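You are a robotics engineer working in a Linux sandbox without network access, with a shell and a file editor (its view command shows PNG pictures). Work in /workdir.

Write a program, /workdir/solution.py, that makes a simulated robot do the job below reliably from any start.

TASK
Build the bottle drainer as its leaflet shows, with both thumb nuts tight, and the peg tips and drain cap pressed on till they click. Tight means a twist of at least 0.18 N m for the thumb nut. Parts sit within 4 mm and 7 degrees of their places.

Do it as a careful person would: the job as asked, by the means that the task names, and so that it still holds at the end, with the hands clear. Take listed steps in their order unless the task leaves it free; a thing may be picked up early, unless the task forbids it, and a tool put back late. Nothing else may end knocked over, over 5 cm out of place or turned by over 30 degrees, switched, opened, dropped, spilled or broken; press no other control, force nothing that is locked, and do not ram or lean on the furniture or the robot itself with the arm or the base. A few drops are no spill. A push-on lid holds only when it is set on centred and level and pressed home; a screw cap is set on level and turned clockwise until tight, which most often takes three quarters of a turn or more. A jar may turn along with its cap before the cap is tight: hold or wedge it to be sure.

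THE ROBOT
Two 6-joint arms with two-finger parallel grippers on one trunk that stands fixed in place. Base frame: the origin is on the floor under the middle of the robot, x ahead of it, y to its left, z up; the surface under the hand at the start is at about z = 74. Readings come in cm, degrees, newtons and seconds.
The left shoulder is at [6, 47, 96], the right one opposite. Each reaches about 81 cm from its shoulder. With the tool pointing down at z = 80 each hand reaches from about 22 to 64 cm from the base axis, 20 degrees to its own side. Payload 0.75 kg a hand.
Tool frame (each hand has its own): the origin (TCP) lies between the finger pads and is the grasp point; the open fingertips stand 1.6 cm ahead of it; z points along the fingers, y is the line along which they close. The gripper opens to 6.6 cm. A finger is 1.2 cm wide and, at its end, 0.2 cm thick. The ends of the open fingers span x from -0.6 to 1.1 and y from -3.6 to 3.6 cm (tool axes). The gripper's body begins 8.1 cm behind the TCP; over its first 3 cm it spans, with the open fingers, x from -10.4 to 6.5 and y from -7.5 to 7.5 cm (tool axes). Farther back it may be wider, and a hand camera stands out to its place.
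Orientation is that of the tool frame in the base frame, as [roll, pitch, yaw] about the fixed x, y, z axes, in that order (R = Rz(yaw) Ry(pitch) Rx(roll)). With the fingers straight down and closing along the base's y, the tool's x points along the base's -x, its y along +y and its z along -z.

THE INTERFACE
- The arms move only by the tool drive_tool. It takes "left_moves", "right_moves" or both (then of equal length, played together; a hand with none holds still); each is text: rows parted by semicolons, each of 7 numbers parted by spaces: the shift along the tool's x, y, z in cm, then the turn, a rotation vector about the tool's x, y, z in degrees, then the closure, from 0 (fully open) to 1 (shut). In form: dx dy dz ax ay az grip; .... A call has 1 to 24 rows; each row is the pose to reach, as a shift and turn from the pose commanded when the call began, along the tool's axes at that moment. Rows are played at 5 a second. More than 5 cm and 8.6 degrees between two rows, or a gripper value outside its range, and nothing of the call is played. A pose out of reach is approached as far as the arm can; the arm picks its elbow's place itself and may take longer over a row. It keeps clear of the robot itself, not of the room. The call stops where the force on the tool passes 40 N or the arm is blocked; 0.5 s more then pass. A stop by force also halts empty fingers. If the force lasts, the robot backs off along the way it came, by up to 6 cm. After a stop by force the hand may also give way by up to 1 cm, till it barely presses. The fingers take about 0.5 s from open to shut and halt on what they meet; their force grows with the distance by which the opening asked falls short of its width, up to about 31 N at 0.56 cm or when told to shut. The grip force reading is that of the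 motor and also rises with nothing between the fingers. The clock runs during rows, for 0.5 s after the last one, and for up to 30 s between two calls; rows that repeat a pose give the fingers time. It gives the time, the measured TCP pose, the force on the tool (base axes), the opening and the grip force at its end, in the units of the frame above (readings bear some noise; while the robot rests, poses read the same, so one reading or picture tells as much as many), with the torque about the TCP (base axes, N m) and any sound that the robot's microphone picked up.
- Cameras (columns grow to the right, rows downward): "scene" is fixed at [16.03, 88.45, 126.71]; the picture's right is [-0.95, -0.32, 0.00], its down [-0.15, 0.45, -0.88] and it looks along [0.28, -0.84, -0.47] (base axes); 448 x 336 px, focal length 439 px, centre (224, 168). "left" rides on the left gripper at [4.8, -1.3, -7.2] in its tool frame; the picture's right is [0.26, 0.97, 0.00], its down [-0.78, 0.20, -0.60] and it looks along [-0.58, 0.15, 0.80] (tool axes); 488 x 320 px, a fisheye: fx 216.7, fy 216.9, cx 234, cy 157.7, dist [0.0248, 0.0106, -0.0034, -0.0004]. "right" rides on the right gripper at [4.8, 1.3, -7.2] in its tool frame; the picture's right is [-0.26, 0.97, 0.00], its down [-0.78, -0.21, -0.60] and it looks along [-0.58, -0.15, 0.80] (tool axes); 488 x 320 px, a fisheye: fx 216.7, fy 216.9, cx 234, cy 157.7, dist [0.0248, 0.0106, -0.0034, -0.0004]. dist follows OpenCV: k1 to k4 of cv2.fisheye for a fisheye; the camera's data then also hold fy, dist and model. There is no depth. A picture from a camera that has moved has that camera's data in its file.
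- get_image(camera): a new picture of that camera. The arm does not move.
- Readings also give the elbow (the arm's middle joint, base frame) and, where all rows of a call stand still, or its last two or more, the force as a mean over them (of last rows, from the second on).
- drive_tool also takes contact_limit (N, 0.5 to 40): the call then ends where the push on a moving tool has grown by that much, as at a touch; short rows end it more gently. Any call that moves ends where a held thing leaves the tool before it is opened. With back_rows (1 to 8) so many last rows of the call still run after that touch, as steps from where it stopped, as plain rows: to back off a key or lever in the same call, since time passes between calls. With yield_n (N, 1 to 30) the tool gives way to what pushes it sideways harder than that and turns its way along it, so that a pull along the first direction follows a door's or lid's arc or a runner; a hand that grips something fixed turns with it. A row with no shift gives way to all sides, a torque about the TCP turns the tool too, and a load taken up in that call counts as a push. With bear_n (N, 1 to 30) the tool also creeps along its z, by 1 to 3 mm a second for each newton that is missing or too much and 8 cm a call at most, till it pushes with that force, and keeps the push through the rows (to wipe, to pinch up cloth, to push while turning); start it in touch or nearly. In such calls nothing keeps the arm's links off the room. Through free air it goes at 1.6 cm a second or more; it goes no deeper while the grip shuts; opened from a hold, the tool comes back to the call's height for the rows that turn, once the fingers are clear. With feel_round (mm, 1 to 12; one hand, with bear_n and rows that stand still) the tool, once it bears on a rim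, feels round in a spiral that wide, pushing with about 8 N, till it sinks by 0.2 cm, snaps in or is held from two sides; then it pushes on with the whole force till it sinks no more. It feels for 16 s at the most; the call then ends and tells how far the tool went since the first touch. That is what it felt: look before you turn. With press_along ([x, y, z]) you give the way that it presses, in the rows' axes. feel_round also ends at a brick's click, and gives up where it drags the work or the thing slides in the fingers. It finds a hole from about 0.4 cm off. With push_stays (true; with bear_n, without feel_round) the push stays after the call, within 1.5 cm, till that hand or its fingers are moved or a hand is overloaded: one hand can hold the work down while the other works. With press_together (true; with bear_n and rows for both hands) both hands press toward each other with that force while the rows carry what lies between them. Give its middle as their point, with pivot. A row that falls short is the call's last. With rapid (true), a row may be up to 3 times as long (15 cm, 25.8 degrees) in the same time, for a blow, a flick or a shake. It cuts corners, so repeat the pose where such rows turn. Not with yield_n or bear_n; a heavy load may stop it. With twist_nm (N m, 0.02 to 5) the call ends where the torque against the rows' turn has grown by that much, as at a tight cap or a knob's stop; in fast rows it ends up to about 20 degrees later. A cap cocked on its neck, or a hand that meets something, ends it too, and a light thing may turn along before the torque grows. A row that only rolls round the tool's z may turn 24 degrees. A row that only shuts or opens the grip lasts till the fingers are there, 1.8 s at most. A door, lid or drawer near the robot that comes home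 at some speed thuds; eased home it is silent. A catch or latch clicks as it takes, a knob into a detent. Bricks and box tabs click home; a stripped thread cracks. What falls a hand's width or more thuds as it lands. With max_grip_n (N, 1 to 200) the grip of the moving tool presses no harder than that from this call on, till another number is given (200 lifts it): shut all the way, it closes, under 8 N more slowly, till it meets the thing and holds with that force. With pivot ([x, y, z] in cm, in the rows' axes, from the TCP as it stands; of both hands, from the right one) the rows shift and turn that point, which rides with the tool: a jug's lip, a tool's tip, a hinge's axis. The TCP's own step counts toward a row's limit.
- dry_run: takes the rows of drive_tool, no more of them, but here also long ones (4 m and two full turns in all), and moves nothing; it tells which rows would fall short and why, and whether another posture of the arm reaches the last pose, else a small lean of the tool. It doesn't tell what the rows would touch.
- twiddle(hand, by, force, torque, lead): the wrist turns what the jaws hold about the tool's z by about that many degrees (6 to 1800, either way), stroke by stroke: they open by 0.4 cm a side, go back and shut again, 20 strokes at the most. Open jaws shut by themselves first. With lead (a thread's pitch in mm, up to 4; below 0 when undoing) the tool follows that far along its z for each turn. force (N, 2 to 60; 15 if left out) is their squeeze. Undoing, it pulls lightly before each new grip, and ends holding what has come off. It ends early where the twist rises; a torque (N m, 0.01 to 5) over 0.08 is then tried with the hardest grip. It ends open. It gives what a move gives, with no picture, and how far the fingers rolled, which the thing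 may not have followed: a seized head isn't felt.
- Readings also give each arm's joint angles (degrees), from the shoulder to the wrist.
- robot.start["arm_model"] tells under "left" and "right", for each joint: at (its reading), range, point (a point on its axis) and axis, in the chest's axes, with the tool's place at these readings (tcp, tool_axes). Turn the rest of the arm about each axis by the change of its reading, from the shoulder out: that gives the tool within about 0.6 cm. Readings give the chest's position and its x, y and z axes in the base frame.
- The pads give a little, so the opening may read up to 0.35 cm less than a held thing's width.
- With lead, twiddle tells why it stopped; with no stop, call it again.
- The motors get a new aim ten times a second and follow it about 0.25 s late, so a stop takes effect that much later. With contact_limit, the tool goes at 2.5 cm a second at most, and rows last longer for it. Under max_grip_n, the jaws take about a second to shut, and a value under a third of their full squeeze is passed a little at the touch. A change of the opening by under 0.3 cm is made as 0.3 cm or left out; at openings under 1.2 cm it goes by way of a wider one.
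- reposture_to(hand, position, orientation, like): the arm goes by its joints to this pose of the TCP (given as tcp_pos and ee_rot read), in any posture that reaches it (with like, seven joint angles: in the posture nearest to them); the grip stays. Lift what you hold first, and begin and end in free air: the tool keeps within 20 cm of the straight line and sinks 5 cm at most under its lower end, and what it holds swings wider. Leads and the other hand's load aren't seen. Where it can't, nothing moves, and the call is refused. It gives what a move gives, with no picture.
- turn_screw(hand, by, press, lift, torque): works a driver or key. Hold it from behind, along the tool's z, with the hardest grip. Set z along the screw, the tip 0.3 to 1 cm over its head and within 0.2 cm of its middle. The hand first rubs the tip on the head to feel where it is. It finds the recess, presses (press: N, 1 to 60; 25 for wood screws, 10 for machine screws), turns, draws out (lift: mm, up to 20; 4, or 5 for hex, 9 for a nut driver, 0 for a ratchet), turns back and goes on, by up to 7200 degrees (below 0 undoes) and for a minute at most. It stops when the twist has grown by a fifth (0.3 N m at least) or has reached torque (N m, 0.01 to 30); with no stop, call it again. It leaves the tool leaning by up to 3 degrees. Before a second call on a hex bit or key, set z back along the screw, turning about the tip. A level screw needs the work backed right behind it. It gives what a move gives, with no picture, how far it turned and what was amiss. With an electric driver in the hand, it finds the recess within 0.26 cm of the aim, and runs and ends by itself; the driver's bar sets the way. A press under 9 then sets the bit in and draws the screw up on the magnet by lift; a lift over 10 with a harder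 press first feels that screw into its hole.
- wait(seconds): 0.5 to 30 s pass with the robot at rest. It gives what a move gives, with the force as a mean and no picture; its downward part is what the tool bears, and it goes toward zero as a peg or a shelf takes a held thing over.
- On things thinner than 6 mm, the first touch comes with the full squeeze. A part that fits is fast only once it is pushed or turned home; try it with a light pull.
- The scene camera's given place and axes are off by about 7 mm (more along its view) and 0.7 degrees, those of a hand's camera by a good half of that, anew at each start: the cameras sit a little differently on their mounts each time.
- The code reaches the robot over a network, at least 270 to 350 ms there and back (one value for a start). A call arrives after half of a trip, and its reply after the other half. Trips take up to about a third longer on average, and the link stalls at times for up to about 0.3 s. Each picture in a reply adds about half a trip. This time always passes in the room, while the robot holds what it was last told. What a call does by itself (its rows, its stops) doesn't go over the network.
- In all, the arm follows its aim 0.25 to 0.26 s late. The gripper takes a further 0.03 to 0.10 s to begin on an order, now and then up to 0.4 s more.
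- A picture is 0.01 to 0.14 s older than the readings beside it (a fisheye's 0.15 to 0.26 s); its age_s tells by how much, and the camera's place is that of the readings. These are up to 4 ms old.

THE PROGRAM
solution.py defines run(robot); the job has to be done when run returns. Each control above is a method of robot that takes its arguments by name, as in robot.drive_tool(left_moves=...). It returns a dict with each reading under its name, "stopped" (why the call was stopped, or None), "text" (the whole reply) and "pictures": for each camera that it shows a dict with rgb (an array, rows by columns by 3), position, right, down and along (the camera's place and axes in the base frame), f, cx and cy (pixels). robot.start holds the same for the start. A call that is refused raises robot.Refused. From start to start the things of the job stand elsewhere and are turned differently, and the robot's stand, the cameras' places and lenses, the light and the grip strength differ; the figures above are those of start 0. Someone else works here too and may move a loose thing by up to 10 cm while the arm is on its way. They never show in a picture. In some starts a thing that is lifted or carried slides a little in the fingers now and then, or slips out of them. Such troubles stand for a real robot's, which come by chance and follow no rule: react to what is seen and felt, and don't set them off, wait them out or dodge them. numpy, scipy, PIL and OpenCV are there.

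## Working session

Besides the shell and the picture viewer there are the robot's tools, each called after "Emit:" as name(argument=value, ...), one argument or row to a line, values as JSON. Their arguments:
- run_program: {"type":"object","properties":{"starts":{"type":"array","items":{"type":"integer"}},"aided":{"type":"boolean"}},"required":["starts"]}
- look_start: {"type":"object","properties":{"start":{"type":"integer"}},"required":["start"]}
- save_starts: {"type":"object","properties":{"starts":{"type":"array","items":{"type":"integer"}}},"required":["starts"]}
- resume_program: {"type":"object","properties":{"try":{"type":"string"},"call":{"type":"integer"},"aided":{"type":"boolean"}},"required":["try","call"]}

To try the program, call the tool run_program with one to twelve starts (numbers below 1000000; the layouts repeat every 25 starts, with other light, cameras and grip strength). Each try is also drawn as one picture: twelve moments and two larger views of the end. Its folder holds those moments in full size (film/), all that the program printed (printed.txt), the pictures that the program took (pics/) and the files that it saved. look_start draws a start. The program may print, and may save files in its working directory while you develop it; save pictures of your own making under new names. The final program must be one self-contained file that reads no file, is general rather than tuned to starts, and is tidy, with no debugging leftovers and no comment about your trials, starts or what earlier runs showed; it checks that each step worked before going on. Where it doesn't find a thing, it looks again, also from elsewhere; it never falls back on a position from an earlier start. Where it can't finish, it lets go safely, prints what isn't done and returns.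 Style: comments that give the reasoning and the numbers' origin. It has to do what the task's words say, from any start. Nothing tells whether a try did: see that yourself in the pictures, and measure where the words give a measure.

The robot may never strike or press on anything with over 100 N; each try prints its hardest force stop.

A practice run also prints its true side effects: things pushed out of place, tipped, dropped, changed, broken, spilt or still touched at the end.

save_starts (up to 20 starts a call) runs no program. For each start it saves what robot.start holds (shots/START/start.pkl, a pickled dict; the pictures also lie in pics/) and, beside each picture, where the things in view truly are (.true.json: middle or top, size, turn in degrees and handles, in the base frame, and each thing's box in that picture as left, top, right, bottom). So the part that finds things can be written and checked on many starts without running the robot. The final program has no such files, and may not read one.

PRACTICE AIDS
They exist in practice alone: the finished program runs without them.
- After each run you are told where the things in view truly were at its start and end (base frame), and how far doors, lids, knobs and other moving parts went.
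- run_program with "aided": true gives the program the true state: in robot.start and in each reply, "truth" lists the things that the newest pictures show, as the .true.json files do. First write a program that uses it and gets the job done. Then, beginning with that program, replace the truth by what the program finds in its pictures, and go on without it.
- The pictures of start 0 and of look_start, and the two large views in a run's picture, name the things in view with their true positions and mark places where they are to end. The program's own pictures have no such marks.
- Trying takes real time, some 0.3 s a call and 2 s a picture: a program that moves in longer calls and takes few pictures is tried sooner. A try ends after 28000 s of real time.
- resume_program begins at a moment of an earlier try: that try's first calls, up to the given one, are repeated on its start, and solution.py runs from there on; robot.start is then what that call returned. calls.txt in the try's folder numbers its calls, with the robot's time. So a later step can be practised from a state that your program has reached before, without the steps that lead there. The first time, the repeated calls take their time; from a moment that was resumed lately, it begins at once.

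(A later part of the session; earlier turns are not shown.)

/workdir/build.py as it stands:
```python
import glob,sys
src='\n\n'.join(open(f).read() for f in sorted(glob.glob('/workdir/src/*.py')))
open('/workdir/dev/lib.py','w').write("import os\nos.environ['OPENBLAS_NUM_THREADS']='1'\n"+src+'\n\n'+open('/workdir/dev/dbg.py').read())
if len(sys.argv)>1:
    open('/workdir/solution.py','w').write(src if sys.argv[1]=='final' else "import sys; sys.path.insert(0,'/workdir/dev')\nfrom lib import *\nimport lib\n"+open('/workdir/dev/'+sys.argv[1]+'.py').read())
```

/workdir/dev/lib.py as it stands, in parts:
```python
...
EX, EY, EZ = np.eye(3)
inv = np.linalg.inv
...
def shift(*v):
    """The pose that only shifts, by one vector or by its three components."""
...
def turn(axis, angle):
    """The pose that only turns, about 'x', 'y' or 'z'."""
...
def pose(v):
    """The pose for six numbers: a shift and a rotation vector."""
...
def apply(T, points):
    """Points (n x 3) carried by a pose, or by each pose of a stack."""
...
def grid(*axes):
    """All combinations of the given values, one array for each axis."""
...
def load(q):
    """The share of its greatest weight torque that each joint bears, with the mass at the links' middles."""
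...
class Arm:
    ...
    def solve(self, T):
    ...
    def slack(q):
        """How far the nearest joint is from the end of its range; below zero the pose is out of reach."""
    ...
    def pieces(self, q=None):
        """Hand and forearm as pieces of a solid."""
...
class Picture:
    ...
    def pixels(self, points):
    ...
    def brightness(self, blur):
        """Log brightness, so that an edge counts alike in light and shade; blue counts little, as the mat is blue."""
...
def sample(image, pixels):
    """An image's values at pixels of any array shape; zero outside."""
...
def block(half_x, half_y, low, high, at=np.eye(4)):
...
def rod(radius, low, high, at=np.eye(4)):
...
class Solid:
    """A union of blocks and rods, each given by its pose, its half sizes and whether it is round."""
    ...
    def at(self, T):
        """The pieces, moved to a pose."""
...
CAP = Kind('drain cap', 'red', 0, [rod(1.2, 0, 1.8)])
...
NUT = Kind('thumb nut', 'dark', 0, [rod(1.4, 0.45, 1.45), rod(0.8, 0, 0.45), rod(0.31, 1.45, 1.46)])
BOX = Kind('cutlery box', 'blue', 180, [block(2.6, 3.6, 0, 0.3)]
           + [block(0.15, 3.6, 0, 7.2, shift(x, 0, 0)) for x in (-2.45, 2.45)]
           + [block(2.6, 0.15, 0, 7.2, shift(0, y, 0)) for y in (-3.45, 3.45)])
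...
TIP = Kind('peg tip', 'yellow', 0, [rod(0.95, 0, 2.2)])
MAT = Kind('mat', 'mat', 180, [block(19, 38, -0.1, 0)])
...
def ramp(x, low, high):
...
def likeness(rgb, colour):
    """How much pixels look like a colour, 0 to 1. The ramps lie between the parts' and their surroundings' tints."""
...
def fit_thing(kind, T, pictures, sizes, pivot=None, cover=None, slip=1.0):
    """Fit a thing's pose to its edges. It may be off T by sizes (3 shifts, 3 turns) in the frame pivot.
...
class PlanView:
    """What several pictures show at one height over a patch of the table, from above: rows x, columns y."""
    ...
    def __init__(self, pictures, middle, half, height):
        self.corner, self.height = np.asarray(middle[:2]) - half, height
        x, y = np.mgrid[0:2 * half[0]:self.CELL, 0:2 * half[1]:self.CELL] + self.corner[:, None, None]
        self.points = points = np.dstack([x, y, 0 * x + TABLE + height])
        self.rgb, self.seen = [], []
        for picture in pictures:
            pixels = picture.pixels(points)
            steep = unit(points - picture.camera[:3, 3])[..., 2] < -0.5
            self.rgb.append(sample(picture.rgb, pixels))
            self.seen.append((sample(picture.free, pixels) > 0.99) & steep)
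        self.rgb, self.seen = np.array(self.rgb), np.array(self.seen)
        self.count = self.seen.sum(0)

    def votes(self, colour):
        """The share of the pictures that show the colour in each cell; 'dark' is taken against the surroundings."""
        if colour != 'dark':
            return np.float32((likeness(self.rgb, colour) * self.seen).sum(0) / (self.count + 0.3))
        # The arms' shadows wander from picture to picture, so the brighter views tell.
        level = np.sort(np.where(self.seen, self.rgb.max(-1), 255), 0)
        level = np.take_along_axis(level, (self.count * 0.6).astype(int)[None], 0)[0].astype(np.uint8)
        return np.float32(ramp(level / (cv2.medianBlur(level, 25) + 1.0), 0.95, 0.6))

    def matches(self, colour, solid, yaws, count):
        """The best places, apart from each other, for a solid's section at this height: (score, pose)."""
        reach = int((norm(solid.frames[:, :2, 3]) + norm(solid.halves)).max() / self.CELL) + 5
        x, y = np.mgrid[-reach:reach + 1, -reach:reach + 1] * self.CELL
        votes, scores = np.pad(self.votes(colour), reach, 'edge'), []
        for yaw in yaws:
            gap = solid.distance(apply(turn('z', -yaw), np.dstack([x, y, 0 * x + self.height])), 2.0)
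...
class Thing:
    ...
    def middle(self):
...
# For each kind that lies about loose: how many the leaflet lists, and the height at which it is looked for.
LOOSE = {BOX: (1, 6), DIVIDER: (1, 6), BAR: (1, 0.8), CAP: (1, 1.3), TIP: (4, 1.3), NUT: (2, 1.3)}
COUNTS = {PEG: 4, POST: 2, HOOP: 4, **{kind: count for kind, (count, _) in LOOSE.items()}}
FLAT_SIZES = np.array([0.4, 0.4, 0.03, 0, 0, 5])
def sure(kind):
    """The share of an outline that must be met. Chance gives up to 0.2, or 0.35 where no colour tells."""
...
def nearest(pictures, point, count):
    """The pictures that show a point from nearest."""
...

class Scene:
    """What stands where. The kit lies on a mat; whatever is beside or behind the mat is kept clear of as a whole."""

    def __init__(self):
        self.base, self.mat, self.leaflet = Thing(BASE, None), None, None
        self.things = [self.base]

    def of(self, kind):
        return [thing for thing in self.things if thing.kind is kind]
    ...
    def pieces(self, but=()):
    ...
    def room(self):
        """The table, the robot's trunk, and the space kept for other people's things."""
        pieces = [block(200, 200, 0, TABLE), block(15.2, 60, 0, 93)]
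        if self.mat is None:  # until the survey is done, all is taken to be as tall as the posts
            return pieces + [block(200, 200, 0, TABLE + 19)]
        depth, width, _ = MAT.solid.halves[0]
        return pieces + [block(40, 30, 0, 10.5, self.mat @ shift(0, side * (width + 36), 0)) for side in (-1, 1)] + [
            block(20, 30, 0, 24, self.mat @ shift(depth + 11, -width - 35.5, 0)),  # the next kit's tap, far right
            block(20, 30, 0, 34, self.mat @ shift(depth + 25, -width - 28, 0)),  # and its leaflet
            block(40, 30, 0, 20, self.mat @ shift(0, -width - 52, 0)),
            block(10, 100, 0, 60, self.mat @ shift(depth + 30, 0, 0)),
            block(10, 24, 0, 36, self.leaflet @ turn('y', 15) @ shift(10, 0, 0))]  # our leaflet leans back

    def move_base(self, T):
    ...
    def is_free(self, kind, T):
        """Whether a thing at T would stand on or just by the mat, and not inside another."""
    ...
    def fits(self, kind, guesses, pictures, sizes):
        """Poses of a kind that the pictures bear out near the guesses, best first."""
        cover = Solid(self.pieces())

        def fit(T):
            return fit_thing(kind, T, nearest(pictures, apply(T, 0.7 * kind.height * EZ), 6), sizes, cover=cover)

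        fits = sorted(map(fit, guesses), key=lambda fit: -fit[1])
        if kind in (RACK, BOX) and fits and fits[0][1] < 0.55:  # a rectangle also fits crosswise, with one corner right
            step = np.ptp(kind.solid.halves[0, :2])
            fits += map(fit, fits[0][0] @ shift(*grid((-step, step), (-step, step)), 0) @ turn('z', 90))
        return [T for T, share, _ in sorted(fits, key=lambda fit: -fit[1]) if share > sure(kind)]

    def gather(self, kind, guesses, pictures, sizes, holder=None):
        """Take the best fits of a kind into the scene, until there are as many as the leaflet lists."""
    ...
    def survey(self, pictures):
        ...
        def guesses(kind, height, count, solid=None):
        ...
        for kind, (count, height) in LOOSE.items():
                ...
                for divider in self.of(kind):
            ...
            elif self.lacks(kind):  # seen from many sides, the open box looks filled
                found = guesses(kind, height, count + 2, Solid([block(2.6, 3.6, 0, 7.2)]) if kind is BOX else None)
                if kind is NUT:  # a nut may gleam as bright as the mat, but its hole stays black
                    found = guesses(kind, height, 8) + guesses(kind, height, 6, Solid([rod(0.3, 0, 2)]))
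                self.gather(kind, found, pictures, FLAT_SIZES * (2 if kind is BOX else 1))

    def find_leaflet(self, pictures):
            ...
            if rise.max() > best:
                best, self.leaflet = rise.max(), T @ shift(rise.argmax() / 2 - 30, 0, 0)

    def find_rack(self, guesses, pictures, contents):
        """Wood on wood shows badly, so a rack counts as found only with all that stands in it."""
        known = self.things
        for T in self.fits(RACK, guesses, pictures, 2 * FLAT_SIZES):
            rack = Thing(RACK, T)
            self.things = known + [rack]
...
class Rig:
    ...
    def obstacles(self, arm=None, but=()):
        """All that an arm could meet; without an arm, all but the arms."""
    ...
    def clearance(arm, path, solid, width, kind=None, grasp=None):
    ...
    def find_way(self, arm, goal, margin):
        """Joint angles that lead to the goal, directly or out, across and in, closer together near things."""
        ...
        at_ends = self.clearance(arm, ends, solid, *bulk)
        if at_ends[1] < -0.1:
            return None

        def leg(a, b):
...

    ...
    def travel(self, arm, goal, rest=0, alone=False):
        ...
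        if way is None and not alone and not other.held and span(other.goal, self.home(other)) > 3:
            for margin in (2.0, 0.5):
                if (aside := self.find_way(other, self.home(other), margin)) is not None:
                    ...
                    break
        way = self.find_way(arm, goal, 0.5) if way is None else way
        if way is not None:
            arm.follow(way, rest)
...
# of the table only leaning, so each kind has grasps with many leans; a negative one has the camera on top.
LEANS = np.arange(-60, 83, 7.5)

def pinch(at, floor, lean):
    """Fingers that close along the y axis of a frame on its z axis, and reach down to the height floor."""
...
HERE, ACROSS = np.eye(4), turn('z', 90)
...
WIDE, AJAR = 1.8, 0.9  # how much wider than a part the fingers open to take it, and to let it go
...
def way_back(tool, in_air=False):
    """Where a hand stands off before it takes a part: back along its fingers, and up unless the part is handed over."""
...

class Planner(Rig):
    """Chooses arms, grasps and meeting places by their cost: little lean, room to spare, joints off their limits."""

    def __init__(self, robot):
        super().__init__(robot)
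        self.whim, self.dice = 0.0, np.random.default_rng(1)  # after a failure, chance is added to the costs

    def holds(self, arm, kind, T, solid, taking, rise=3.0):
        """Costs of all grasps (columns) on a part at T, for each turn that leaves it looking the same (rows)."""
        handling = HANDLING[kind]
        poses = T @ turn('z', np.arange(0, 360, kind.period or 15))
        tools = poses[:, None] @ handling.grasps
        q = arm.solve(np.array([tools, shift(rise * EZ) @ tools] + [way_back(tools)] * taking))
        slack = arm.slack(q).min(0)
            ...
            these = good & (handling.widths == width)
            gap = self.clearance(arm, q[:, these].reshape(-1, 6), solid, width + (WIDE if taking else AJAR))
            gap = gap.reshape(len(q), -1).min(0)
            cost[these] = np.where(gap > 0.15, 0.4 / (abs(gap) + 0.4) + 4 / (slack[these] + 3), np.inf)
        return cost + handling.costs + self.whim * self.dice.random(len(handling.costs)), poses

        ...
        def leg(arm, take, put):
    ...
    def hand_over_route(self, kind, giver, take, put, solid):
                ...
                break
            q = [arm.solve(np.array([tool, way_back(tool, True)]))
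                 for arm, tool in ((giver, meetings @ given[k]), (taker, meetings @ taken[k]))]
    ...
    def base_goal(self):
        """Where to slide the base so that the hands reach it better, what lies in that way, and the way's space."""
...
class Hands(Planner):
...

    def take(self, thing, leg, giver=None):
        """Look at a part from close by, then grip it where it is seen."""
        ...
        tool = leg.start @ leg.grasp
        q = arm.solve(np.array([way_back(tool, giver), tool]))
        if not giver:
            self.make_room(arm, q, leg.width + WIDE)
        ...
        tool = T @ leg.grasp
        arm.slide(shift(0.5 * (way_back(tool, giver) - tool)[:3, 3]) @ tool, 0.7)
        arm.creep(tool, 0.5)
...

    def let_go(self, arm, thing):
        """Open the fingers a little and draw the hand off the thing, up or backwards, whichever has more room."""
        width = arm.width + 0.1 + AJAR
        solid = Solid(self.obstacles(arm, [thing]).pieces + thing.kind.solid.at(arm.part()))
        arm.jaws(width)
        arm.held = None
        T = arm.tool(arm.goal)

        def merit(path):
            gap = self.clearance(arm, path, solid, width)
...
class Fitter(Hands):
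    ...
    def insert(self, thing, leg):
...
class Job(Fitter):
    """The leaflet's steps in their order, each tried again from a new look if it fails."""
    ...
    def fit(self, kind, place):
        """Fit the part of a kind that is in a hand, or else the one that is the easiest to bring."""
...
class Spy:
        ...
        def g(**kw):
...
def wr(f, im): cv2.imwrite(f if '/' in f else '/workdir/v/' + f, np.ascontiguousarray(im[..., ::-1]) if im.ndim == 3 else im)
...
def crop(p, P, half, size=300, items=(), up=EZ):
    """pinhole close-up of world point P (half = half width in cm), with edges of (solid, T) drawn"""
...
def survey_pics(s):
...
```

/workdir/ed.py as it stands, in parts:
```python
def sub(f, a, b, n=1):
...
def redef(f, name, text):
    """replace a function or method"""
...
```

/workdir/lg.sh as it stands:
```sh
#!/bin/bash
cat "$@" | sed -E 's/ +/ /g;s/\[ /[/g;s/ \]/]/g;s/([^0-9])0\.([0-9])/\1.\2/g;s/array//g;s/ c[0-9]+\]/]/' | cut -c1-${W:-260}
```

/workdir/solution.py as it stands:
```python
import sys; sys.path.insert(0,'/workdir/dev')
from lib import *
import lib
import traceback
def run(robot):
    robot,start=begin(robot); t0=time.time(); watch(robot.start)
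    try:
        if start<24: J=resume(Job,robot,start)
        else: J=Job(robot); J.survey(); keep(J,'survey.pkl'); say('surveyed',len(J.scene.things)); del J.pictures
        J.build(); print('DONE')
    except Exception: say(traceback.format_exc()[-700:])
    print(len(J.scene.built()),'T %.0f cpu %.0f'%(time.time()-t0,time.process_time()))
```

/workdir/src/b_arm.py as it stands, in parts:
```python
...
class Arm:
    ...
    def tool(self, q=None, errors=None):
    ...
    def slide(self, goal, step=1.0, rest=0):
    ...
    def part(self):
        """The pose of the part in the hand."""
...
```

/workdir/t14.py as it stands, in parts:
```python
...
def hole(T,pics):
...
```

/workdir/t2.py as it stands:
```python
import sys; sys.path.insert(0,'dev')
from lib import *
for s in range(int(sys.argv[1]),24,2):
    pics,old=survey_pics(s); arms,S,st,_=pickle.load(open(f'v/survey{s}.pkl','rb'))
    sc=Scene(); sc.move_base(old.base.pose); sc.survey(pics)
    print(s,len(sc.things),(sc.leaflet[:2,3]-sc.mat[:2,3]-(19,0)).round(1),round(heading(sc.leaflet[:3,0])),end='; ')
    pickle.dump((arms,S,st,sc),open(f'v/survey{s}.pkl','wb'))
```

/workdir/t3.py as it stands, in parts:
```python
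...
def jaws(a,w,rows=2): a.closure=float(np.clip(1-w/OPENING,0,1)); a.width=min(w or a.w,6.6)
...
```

View /workdir/v/a.png

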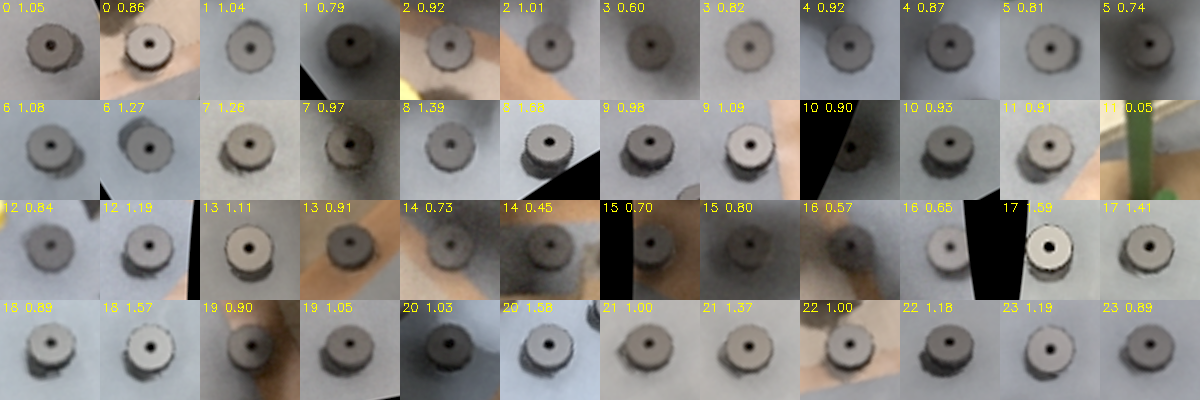

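```bash
cd /workdir && python - <<'E'
from ed import *
sub('g','''class Scene:''','''def has_hole(T, pictures):
    """Whether a nut's black hole shows: its log brightness is 0.45 or more under the top's, a shadow's under 0.1."""
    top, ring = apply(T, NUT.height * EZ), turn('z', np.arange(0, 360, 30))[:, :3, 0]
    levels = [sample(p.brightness(0.5), p.pixels(top + np.array([0.9 * ring, 0.15 * ring]))) for p in nearest(pictures, top, 6)]
    return np.median([np.median(rim) - hole.min() for rim, hole in levels] or [0]) > 0.22


class Scene:''')
sub('g',"""        return [T for T, share, _ in sorted(fits, key=lambda fit: -fit[1]) if share > sure(kind)]""","""        return [T for T, share, _ in sorted(fits, key=lambda fit: -fit[1])
                if share > sure(kind) and (kind is not NUT or has_hole(T, pictures))]""")
sub('g',"block(10, 24, 0, 36,","block(10, 21.7, 0, 36,")
sub('g',"""T @ shift(rise.argmax() / 2 - 30, 0, 0)
""","""T @ shift(rise.argmax() / 2 - 30, 0, 0)
        # Along that line, its 42 cm lie where most paper and least else is seen.
        behind, along, _ = np.moveaxis(apply(inv(self.leaflet), view.points), -1, 0)
        strip, offsets = (abs(behind - 1.3) < 0.7) & (view.count > 0), np.arange(-10, 10, 0.25)
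        scores = (abs(along[strip] - offsets[:, None]) < 21.3) @ (paper[strip] - 0.3)
        self.leaflet = self.leaflet @ shift(0, offsets[scores.argmax()], 0)
""")
E
python build.py e6; (python t2.py 0 > o0 2>&1 & python t2.py 1 >o1 2>&1; wait); cat o0 o1 | sed 's/\[[^]]*\][^;]*//g'; echo; python t14.py | W=900 ./lg.sh
cat > t15.py <<'E'
import sys; sys.path.insert(0,'dev')
from lib import *
for s in (17,18,19,23):
    arms,S,st,sc=pickle.load(open(f'v/survey{s}.pkl','rb')); P=Job.__new__(Job); P.arms=arms; P.scene=sc; P.whim=0; P.dice=np.random.default_rng(1)
    kind=CAP if s==23 else TIP; t=max(sc.of(kind),key=lambda t:t.pose[0,3]); goal=P.base_goal()[0]; sc.move_base(goal); a=arms[s==23]
    L=np.arange(-80,81,2.5); Y=np.arange(0,360,3); tools=(t.pose@turn('z',Y))[:,None]@pinch(HERE,.4,L); q=a.solve(tools); sl=a.slack(q); solid=P.obstacles(but=[t])
    for lim in (.5,-8):
        i,j=np.nonzero(sl>lim); g=P.clearance(a,q[i,j],solid,3.8); k=g.argmax(); T=tools[i[k],j[k]]
        print(s,lim,'gap %.1f'%g[k],Y[i[k]],L[j[k]],q[i[k],j[k]].round(),(g>.15).sum(),'back',P.clearance(a,a.solve(way_back(T))[None],solid,3.8))
E
python t15.py
```

```text
0 24 ; 2 24 ; 4 24 ; 6 24 ; 8 24 ; 10 24 ; 12 24 ; 14 24 ; 16 24 ; 18 24 ; 20 24 ; 22 24 ; 1 24 ; 3 24 ; 5 24 ; 7 24 ; 9 24 ; 11 24 ; 13 24 ; 15 24 ; 17 24 ; 19 24 ; 21 24 ; 23 24 ; 
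0 [-21.3 21.2] 1 [-21.1 20.9] 2 [-20.9 25.6] 3 [-21.1 21.2] 4 [-21.2 20.9] 5 [-21.1 21.1] 6 [-20.8 21.2] 7 [-18.1 20.7] 8 [-20.8 21.5] 9 [-19. 20.9] 10 [-21.6 21.2] 11 [-20.8 21.] 12 [-21.1 20.8] 13 [-20.9 21.1] 14 [-21.3 20.8] 15 [-21. 21.2] 16 [-20.9 21.1] 17 [-21.1 21.] 18 [-20.9 21.3] 19 [-18.4 21.] 20 [-21.1 21.1] 21 [-21.2 21.2] 22 [-21.1 20.9] 23 [-20.9 21.2] 
17 0.5 gap 0.5 129 -27.5 [   2.   65.   43.  -24.   57. -114.] 12 back [1.55]
17 -8 gap 0.5 129 -27.5 [   2.   65.   43.  -24.   57. -114.] 16 back [1.55]
18 0.5 gap 0.5 324 40.0 [-26.  68.  41. -13.  34.  14.] 6 back [0.99]
18 -8 gap 0.5 6 45.0 [-35.  77.  26.  38.  50. -65.] 31 back [3.07]
19 0.5 gap 0.5 324 40.0 [-11.  58.  62. -41.  28.  47.] 91 back [-0.54]
19 -8 gap 0.5 324 40.0 [-11.  58.  62. -41.  28.  47.] 96 back [-0.54]
23 0.5 gap 0.3 357 25.0 [ 24.  68.  36. -15.  56.  38.] 4 back [-0.62]
23 -8 gap 0.5 177 -22.5 [  24.   71.   28.  -13.   62. -144.] 10 back [-0.24]
```

```bash
cd /workdir && python -c "
import pickle,glob
d=pickle.load(open(glob.glob('shots/*/start.pkl')[0],'rb')); m=d['arm_model']['left']; print([(j['range']) for j in m['joints']] if 'joints' in m else m)"
```

```text
{'at': [62.1, 28.43, 0.0, 49.43, -0.02, 102.99, 62.0], 'range': [[-175.0, 175.0], [-104.0, 70.0], [0.0, 0.0], [2.0, 178.0], [-175.0, 175.0], [-105.0, 126.0], [-175.0, 175.0]], 'point': [[6.0, 47.0, -4.81], [6.0, 47.0, 0.0], [6.0, 47.0, 0.0], [15.14, 29.75, 23.55], [24.29, 12.47, 27.75], [28.86, 3.83, 29.85], [28.79, 3.97, 19.38]], 'axis': [[0.0, 0.0, -1.0], [0.8837, 0.468, 0.0], [0.0, 0.0, 0.0], [0.8837, 0.468, 0.0], [-0.4575, 0.864, -0.2103], [0.8837, 0.4681, 0.0003], [0.0067, -0.0132, 0.9999]], 'slides': [False, False, False, False, False, False, False], 'tcp': [28.74, 4.09, 9.88], 'tool_axes': [[-1.0, 0.0009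, 0.0059], [0.0009, 0.9999, 0.0132], [-0.0059, 0.0132, -0.9999]]}
```

```bash
cd /workdir && python - <<'E'
from ed import *
redef('j','let_go','''
    def let_go(self, arm, thing):
        """Open the fingers a little and draw the hand off the thing."""
        width = arm.width + 0.1 + AJAR
        solid = Solid(self.obstacles(arm, [thing]).pieces + thing.kind.solid.at(arm.part()))
        arm.jaws(width)
        arm.held = None
        arm.slide(self.stand_off(arm, arm.tool(arm.goal), solid, width), 0.8, rest=1)
''')
sub('j','''    def take(self''','''    def stand_off(self, arm, tool, solid, width):
        """The best pose near a grip to come from or go to, with the open fingers sliding in their own plane."""
        angle, length = grid(np.arange(-60, 61, 15), (4, 5, 7, 10))
        ways = -length[:, None] * (tool @ turn('y', angle))[:, :3, 2]
        q = arm.solve(shift(np.linspace(ways / 8, ways, 8)) @ tool)
        gap = self.clearance(arm, q.reshape(-1, 6), solid, width).reshape(8, -1)
        merit = (10 * np.minimum(gap.min(0), 0.3) + np.minimum(gap[-1], 1.5) + np.minimum(arm.slack(q).min(0), 0)
                 - 0.1 * abs(length - 5) - abs(angle) / 100 + 0.5 * ways[:, 2] / length)
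        return shift(ways[merit.argmax()]) @ tool

    def take(self''')
sub('j',"""        q = arm.solve(np.array([way_back(tool, giver), tool]))
""","""        off = self.stand_off(arm, tool, self.obstacles(giver and arm), leg.width + WIDE)
        q, way_back = arm.solve(np.array([off, tool])), (off - tool)[:3, 3]
""")
sub('j',"shift(0.5 * (way_back(tool, giver) - tool)[:3, 3]) @ tool","shift(0.5 * way_back) @ tool")
redef('i','way_back','')
sub('i',"np.array([tool, way_back(tool, True)])","np.array([tool, tool @ shift(-5 * EZ)])")
sub('i',"""    def holds(self, arm, kind, T, solid, taking, rise=3.0):""","""    def holds(self, arm, kind, T, solid, taking, rise=3.0, step=15):""")
sub('i',"kind.period or 15))","kind.period or step))")
sub('i',"[way_back(tools)] * taking","[tools @ shift(-2 * EZ)] * taking")
sub('i',"""        return cost + handling.costs + self.whim""","""        if taking and not kind.period and step > 3 and good.any() and cost.min() == np.inf:  # there may be a narrow gap
            return self.holds(arm, kind, T, solid, taking, rise, 3)
        return cost + handling.costs + self.whim""")
sub('i',"LEANS = np.arange(-60, 83, 7.5)","LEANS = np.arange(-60, 81, 5.0)")
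sub('i',"\n\n\n\nclass Planner","\n\n\nclass Planner")
E
python build.py e6; (timeout 560 python t3.py "11,17,18,20" > o0 2>&1 & timeout 560 python t3.py "15,19,23" >o1 2>&1; wait); cat o0 o1
```

```text
11: [52 13] -85 |tip R5_ L5_ R10_ L5_ |nut L10_ |BL5_[38 11] |cap R5 |pos R55s >L45 R25 |bar L5 |nut L30 r115 **no hand can take the thumb nut there ['fit', 'fetch']** GAVE UP 99s
17: [53 13] -92 |cap R5_ |tip L5_ L10_ |BL5_[45 12] |cap R10 |pos R55s >L45 R40s |bar L20 |nut L20 r255 R40 r95 |box L20 |div L20 |hoo L5 L5 L0 L15 |peg R40 R30 R30 R25 |tip L10 L5 L10 L35 37s
18: [54  4] -90 |tip R10_ |BL15_[48  3] |cap R5 |pos R55s >L45 R25 |bar L40 |nut R10_ L20 r140 R35 r115 |box L50 >R30 |div L45 >R25 |hoo L5 L5 L5 L16 |peg R25 R15 R15 R10 |tip R20 L20 L20 L40 45s
20: [62 11] -93 |tip L5_ |BL15_[53 10] |cap R10 |pos R70 **no free way for the right arm ['fit', 'fetch', 'hand_over', 'travel', 'travel']** GAVE UP 20s
15: [49  4] -90 |box L0_ |cap R10_ |BL10_[42  2] |cap R5 |nut R40_ |pos R60s R15 |bar L30 |nut L20 r225 R20 r170 |box R60 |div L40 >R25 |hoo L10 L5 L5 L5 |peg R15 R5 R5 R10 |tip L10 R10 R10 R5 47s
19: [55 16] -86 |BL5_[52 15] |cap R20 |pos L65 R55s |bar L35 |nut L15 r185 L50 r80 |box L25 |div L35 |hoo L5 L5 L5 L30 |peg L45 R45 R45 R35 |tip L15 L10 R35 L25 27s
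23: [54 -5] -89 |BR10_[50 -4] **no hand can take the drain cap there ['fit', 'fetch']** GAVE UP 37s
```

```bash
cd /workdir && python t13.py 11,20,23 | ./lg.sh; python - <<'E'
import sys; sys.path.insert(0,'dev')
from lib import *
pics,sc=survey_pics(11); ims=[cv2.imread('v/a.png')[...,::-1]]
print([t.pose[:2,3] for t in sc.of(NUT)]); t=min(sc.of(NUT),key=lambda t:t.pose[1,3])
wr('a.png',np.hstack(ims+[crop(nearest(pics,t.middle(),3)[2],t.middle(),12,300)]))
E
```

```text
11 [(([45., 2., 98.]), ([-47., 29., 70., -9., 51., 12.]), ([3.8])), (([33., -50., 106.]), ([-7., -17., 108., 1., 88., -7.]), ([4.]))]
20 [(([33., 50., 106.]), ([8., -16., 107., -5., 89., 7.]), ([4.])), (([61., -14., 86.]), ([15., 57., 61., 82., 62., -112.]), ([.3]))]
23 [(([33., 50., 106.]), ([6., -16., 107., 0., 89., 10.]), ([4.])), (([50., -11., 98.]), ([40., 39., 46., -1., 87., -59.]), ([4.]))]
[array([26.98, 23.99]), array([ 63.13, -25.5 ])]
```

View /workdir/v/a.png

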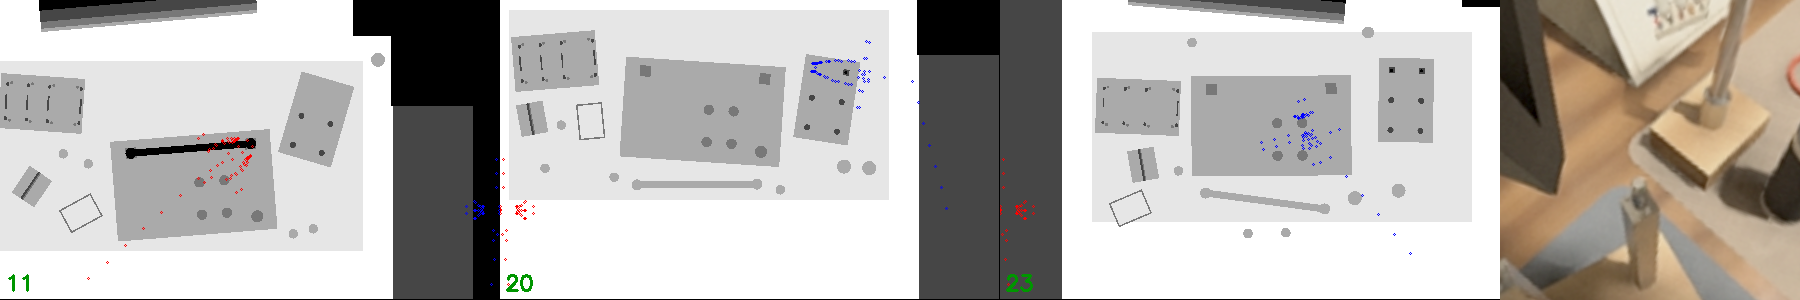

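```bash
cd /workdir && python - <<'E'
import sys; sys.path.insert(0,'dev')
from lib import *
for s in (11,14,16,20,3,15):
    pics,sc=survey_pics(s); sc.things=[t for t in sc.things if t.kind is not NUT]
    v=PlanView(pics, sc.mat[:2, 3] + (3, 0), MAT.solid.halves[0, :2] + (9, 7), 1.3); ring=turn('z',np.arange(0,360,30))[:,:3,0]
    for solid in (NUT.solid,Solid([rod(0.3, 0, 2)])):
        o=[]
        for sco,T in [m for m in v.matches('dark',solid,[0],60) if sc.is_free(NUT,m[1])][:5]:
            T,sh,_=fit_thing(NUT,T,nearest(pics,T[:3,3],6),FLAT_SIZES,cover=Solid(sc.pieces())); top=apply(T,1.45*EZ)
            L=[sample(p.brightness(0.5), p.pixels(top + np.array([0.9 * ring, 0.15 * ring]))) for p in nearest(pics, top, 6)]
            o.append('%s %.2f s%.2f h%.2f'%(T[:2,3].round().astype(int),sco,sh,np.median([r.min()-h.min() for r,h in L])))
        print(s,' | '.join(o).replace('0.','.'))
E
```

```text
11 [27 24] .85 s.84 h.83 | [ 47 -28] .72 s.20 h-.03 | [ 38 -28] .68 s.19 h-.07 | [55 -8] .57 s.40 h-.08 | [48 -5] .56 s.40 h-.31
11 [19  6] .89 s.13 h-.05 | [ 63 -26] .81 s.26 h-.07 | [21 -6] .81 s.06 h-.05 | [21 -9] .77 s.07 h-.07 | [36 37] .75 s.24 h-.05
14 [ 49 -32] .82 s.77 h.64 | [ 66 -22] .72 s.70 h.39 | [ 52 -37] .68 s.33 h-.03 | [77 28] .64 s.02 h-.02 | [ 57 -39] .63 s.24 h-.15
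14 [32 -5] .78 s.15 h-.12 | [ 68 -35] .73 s.28 h-.01 | [25  3] .67 s.09 h-.04 | [38 25] .65 s.29 h-.10 | [ 64 -35] .63 s.25 h-.03
16 [ 45 -23] .83 s.76 h.48 | [ 41 -14] .71 s.67 h.55 | [ 51 -28] .66 s.31 h.02 | [ 43 -27] .65 s.22 h-.08 | [57 -4] .58 s.39 h-.25
16 [ 68 -26] .73 s.24 h-.08 | [35 44] .71 s.22 h-.07 | [26  5] .69 s.19 h-.05 | [ 25 -21] .68 s.19 h-.04 | [ 65 -25] .63 s.26 h-.15
20 [ 41 -24] .79 s.87 h1.04 | [ 57 -33] .73 s.36 h-.01 | [ 49 -33] .66 s.43 h-.10 | [ 42 -19] .64 s.76 h1.43 | [51 -9] .57 s.37 h-.07
20 [ 73 -30] .73 s.34 h-.09 | [54 32] .69 s.09 h-.29 | [54 48] .67 s.18 h-.35 | [ 43 -17] .66 s.23 h-.14 | [32  2] .65 s.16 h-.01
3 [ 57 -48] .74 s.36 h-.07 | [ 46 -20] .67 s.74 h.79 | [ 49 -48] .66 s.40 h-.07 | [ 44 -12] .64 s.77 h.51 | [83 20] .51 s.14 h-.03
3 [ 73 -45] .75 s.27 h-.04 | [45 37] .67 s.25 h-.03 | [ 71 -45] .67 s.16 h-.00 | [ 44 -11] .61 s.25 h-.09 | [ 30 -10] .60 s.18 h-.14
15 [ 65 -12] .93 s.79 h.66 | [ 34 -25] .79 s.75 h.75 | [ 47 -38] .67 s.34 h-.10 | [ 39 -38] .61 s.34 h-.17 | [61 42] .58 s.28 h-.11
15 [ 63 -36] .73 s.21 h-.08 | [46 33] .72 s.12 h-.08 | [72 31] .71 s.16 h-.16 | [ 21 -23] .70 s.25 h-.04 | [33 27] .69 s.28 h-.12
```

```bash
cd /workdir && python - <<'E'
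from ed import *
redef('f','votes','''
    def votes(self, colour):
        """The share of the pictures that show a colour in each cell.

        A dark nut may gleam as bright as the mat or vanish in a shadow, so for it the black dot of its hole counts.
        """
        if colour == 'dark':
            ring = cv2.circle(np.zeros((9, 9), np.uint8), (4, 4), 4, 1)
            levels = (picture.brightness(0.7) for picture in self.pictures)
            shown = [ramp(sample(cv2.dilate(cv2.erode(level, ring) - level, np.ones((5, 5))), p.pixels(self.points)), 0.08, 0.3)
                     for p, level in zip(self.pictures, levels)]
        else:
            shown = likeness(self.rgb, colour)
        return np.float32((shown * self.seen).sum(0) / (self.count + 0.3))
''')
sub('f',"self.corner, self.height = np.asarray(middle[:2]) - half, height","self.pictures, self.corner, self.height = pictures, np.asarray(middle[:2]) - half, height")
sub('g',"""                found = guesses(kind, height, count + 2, Solid([block(2.6, 3.6, 0, 7.2)]) if kind is BOX else None)
                if kind is NUT:  # a nut may gleam as bright as the mat, but its hole stays black
                    found = guesses(kind, height, 8) + guesses(kind, height, 6, Solid([rod(0.3, 0, 2)]))
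                self.gather(kind, found, pictures,""","""                look = {BOX: Solid([block(2.6, 3.6, 0, 7.2)]), NUT: Solid([rod(0.3, 0, 2)])}.get(kind)
                self.gather(kind, guesses(kind, height, count + 3, look), pictures,""")
sub('g',"NUT: (2, 1.3)","NUT: (2, 1.4)")
sub('g',"np.median([np.median(rim) - hole.min() for rim, hole in levels] or [0]) > 0.22","np.median([rim.min() - hole.min() for rim, hole in levels] or [0]) > 0.13")
sub('g',"its log brightness is 0.45 or more under the top's, a shadow's under 0.1.","in log brightness it lies 0.3 or more under all the top, a shadow 0.02.")
sub('h',"        way = self.find_way(arm, goal, 0.5) if way is None else way\n","        for margin in (0.6, 0.15):\n            way = self.find_way(arm, goal, margin) if way is None else way\n")
sub('h',"for margin in (2.0, 0.5):","for margin in (2.0, 0.6, 0.15):")
sub('h',"at_ends[1] < -0.1","at_ends[1] < -0.3")
sub('i',"""            gap = self.clearance(arm, q[:, these].reshape(-1, 6), solid, width + (WIDE if taking else AJAR))
            gap = gap.reshape(len(q), -1).min(0)
            cost[these] = np.where(gap > 0.15, 0.4 / (abs(gap) + 0.4) + 4 / (slack[these] + 3), np.inf)""","""            gap = self.clearance(arm, q[:, these].reshape(-1, 6), solid, width + (WIDE if taking else AJAR))
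            gap = gap.reshape(len(q), -1)
            cost[these] = np.where(gap.min(0) > (0.15 if step > 3 else -0.2),
                                   (0.6 / (np.maximum(gap, -0.2) + 0.3)).mean(0) + 4 / (slack[these] + 3), np.inf)""")
E
python build.py e6; python - <<'E'
import sys; sys.path.insert(0,'dev')
from lib import *
for s in range(24):
    pics,sc=survey_pics(s); sc.things=[t for t in sc.things if t.kind is not NUT]
    v=PlanView(pics, sc.mat[:2, 3] + (3, 0), MAT.solid.halves[0, :2] + (9, 7), 1.4)
    print(s,*['%d%s'%(100*sco,'+' if sc.fits(NUT,[T],pics,FLAT_SIZES) else '') for sco,T in [m for m in v.matches('dark',Solid([rod(0.3, 0, 2)]),[0],60) if sc.is_free(NUT,m[1])][:4]],end='; ')
E
(python t2.py 0 > o0 2>&1 & python t2.py 1 >o1 2>&1; wait); cat o0 o1 | sed 's/\[[^]]*\][^;]*//g'; echo;(timeout 300 python t3.py "11,23" > o0 2>&1 & timeout 300 python t3.py "20," >o1 2>&1; wait); cat o0 o1
```

```text
0 79+ 61+ 16; 1 87+ 67+ 10; 2 84+ 62+ 12 10; 3 78+ 67+ 13 12; 4 91+ 83+; 5 82+ 77+ 11 10; 6 85+ 77+ 15; 7 79+ 71+; 8 86+ 86+ 15 11; 9 73+ 60+ 18 11; 10 84+ 78+ 10; 11 94+ 83+ 18 12; 12 87+ 69+ 12 11; 13 92+ 75+ 13 13; 14 71+ 36+; 15 80+ 71+ 11 10; 16 82+ 79+; 17 95+ 93+ 11; 18 84+ 84+; 19 93+ 92+ 10; 20 86+ 80+ 10; 21 84+ 77+ 12 12; 22 86+ 70+ 13 12; 23 86+ 75+ 13 12; 0 24 ; 2 24 ; 4 24 ; 6 24 ; 8 24 ; 10 24 ; 12 24 ; 14 24 ; 16 24 ; 18 24 ; 20 24 ; 22 24 ; 1 24 ; 3 24 ; 5 24 ; 7 24 ; 9 24 ; 11 24 ; 13 24 ; 15 24 ; 17 24 ; 19 24 ; 21 24 ; 23 24 ; 
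11: [52 13] -85 |tip R5_ L5_ R5_ L5_ |nut L10_ |BL5_[38 11] |cap R5 |pos R55s >L45 R25 |bar L0 |nut R25 r100 L10 r330 |box L15 |div L10 |hoo L5 L0 L0 L0 |peg R30 R20 R20 R10 |tip L5 L0 L10 L15 56s
23: [54 -5] -89 |BR10_[50 -4] **no hand can take the drain cap there ['fit', 'fetch']** GAVE UP 35s
20: [62 11] -93 |tip L5_ |BL15_[53 10] |cap R10 |pos R70 >L25 R40s |bar L50 |nut R5_ L25 r120 R45 r70 |box L40 |div L50 |hoo L5 L5 L5 L18 |peg L45 R35 R35 R25 |tip L25 L15 L15 L15 40s
```

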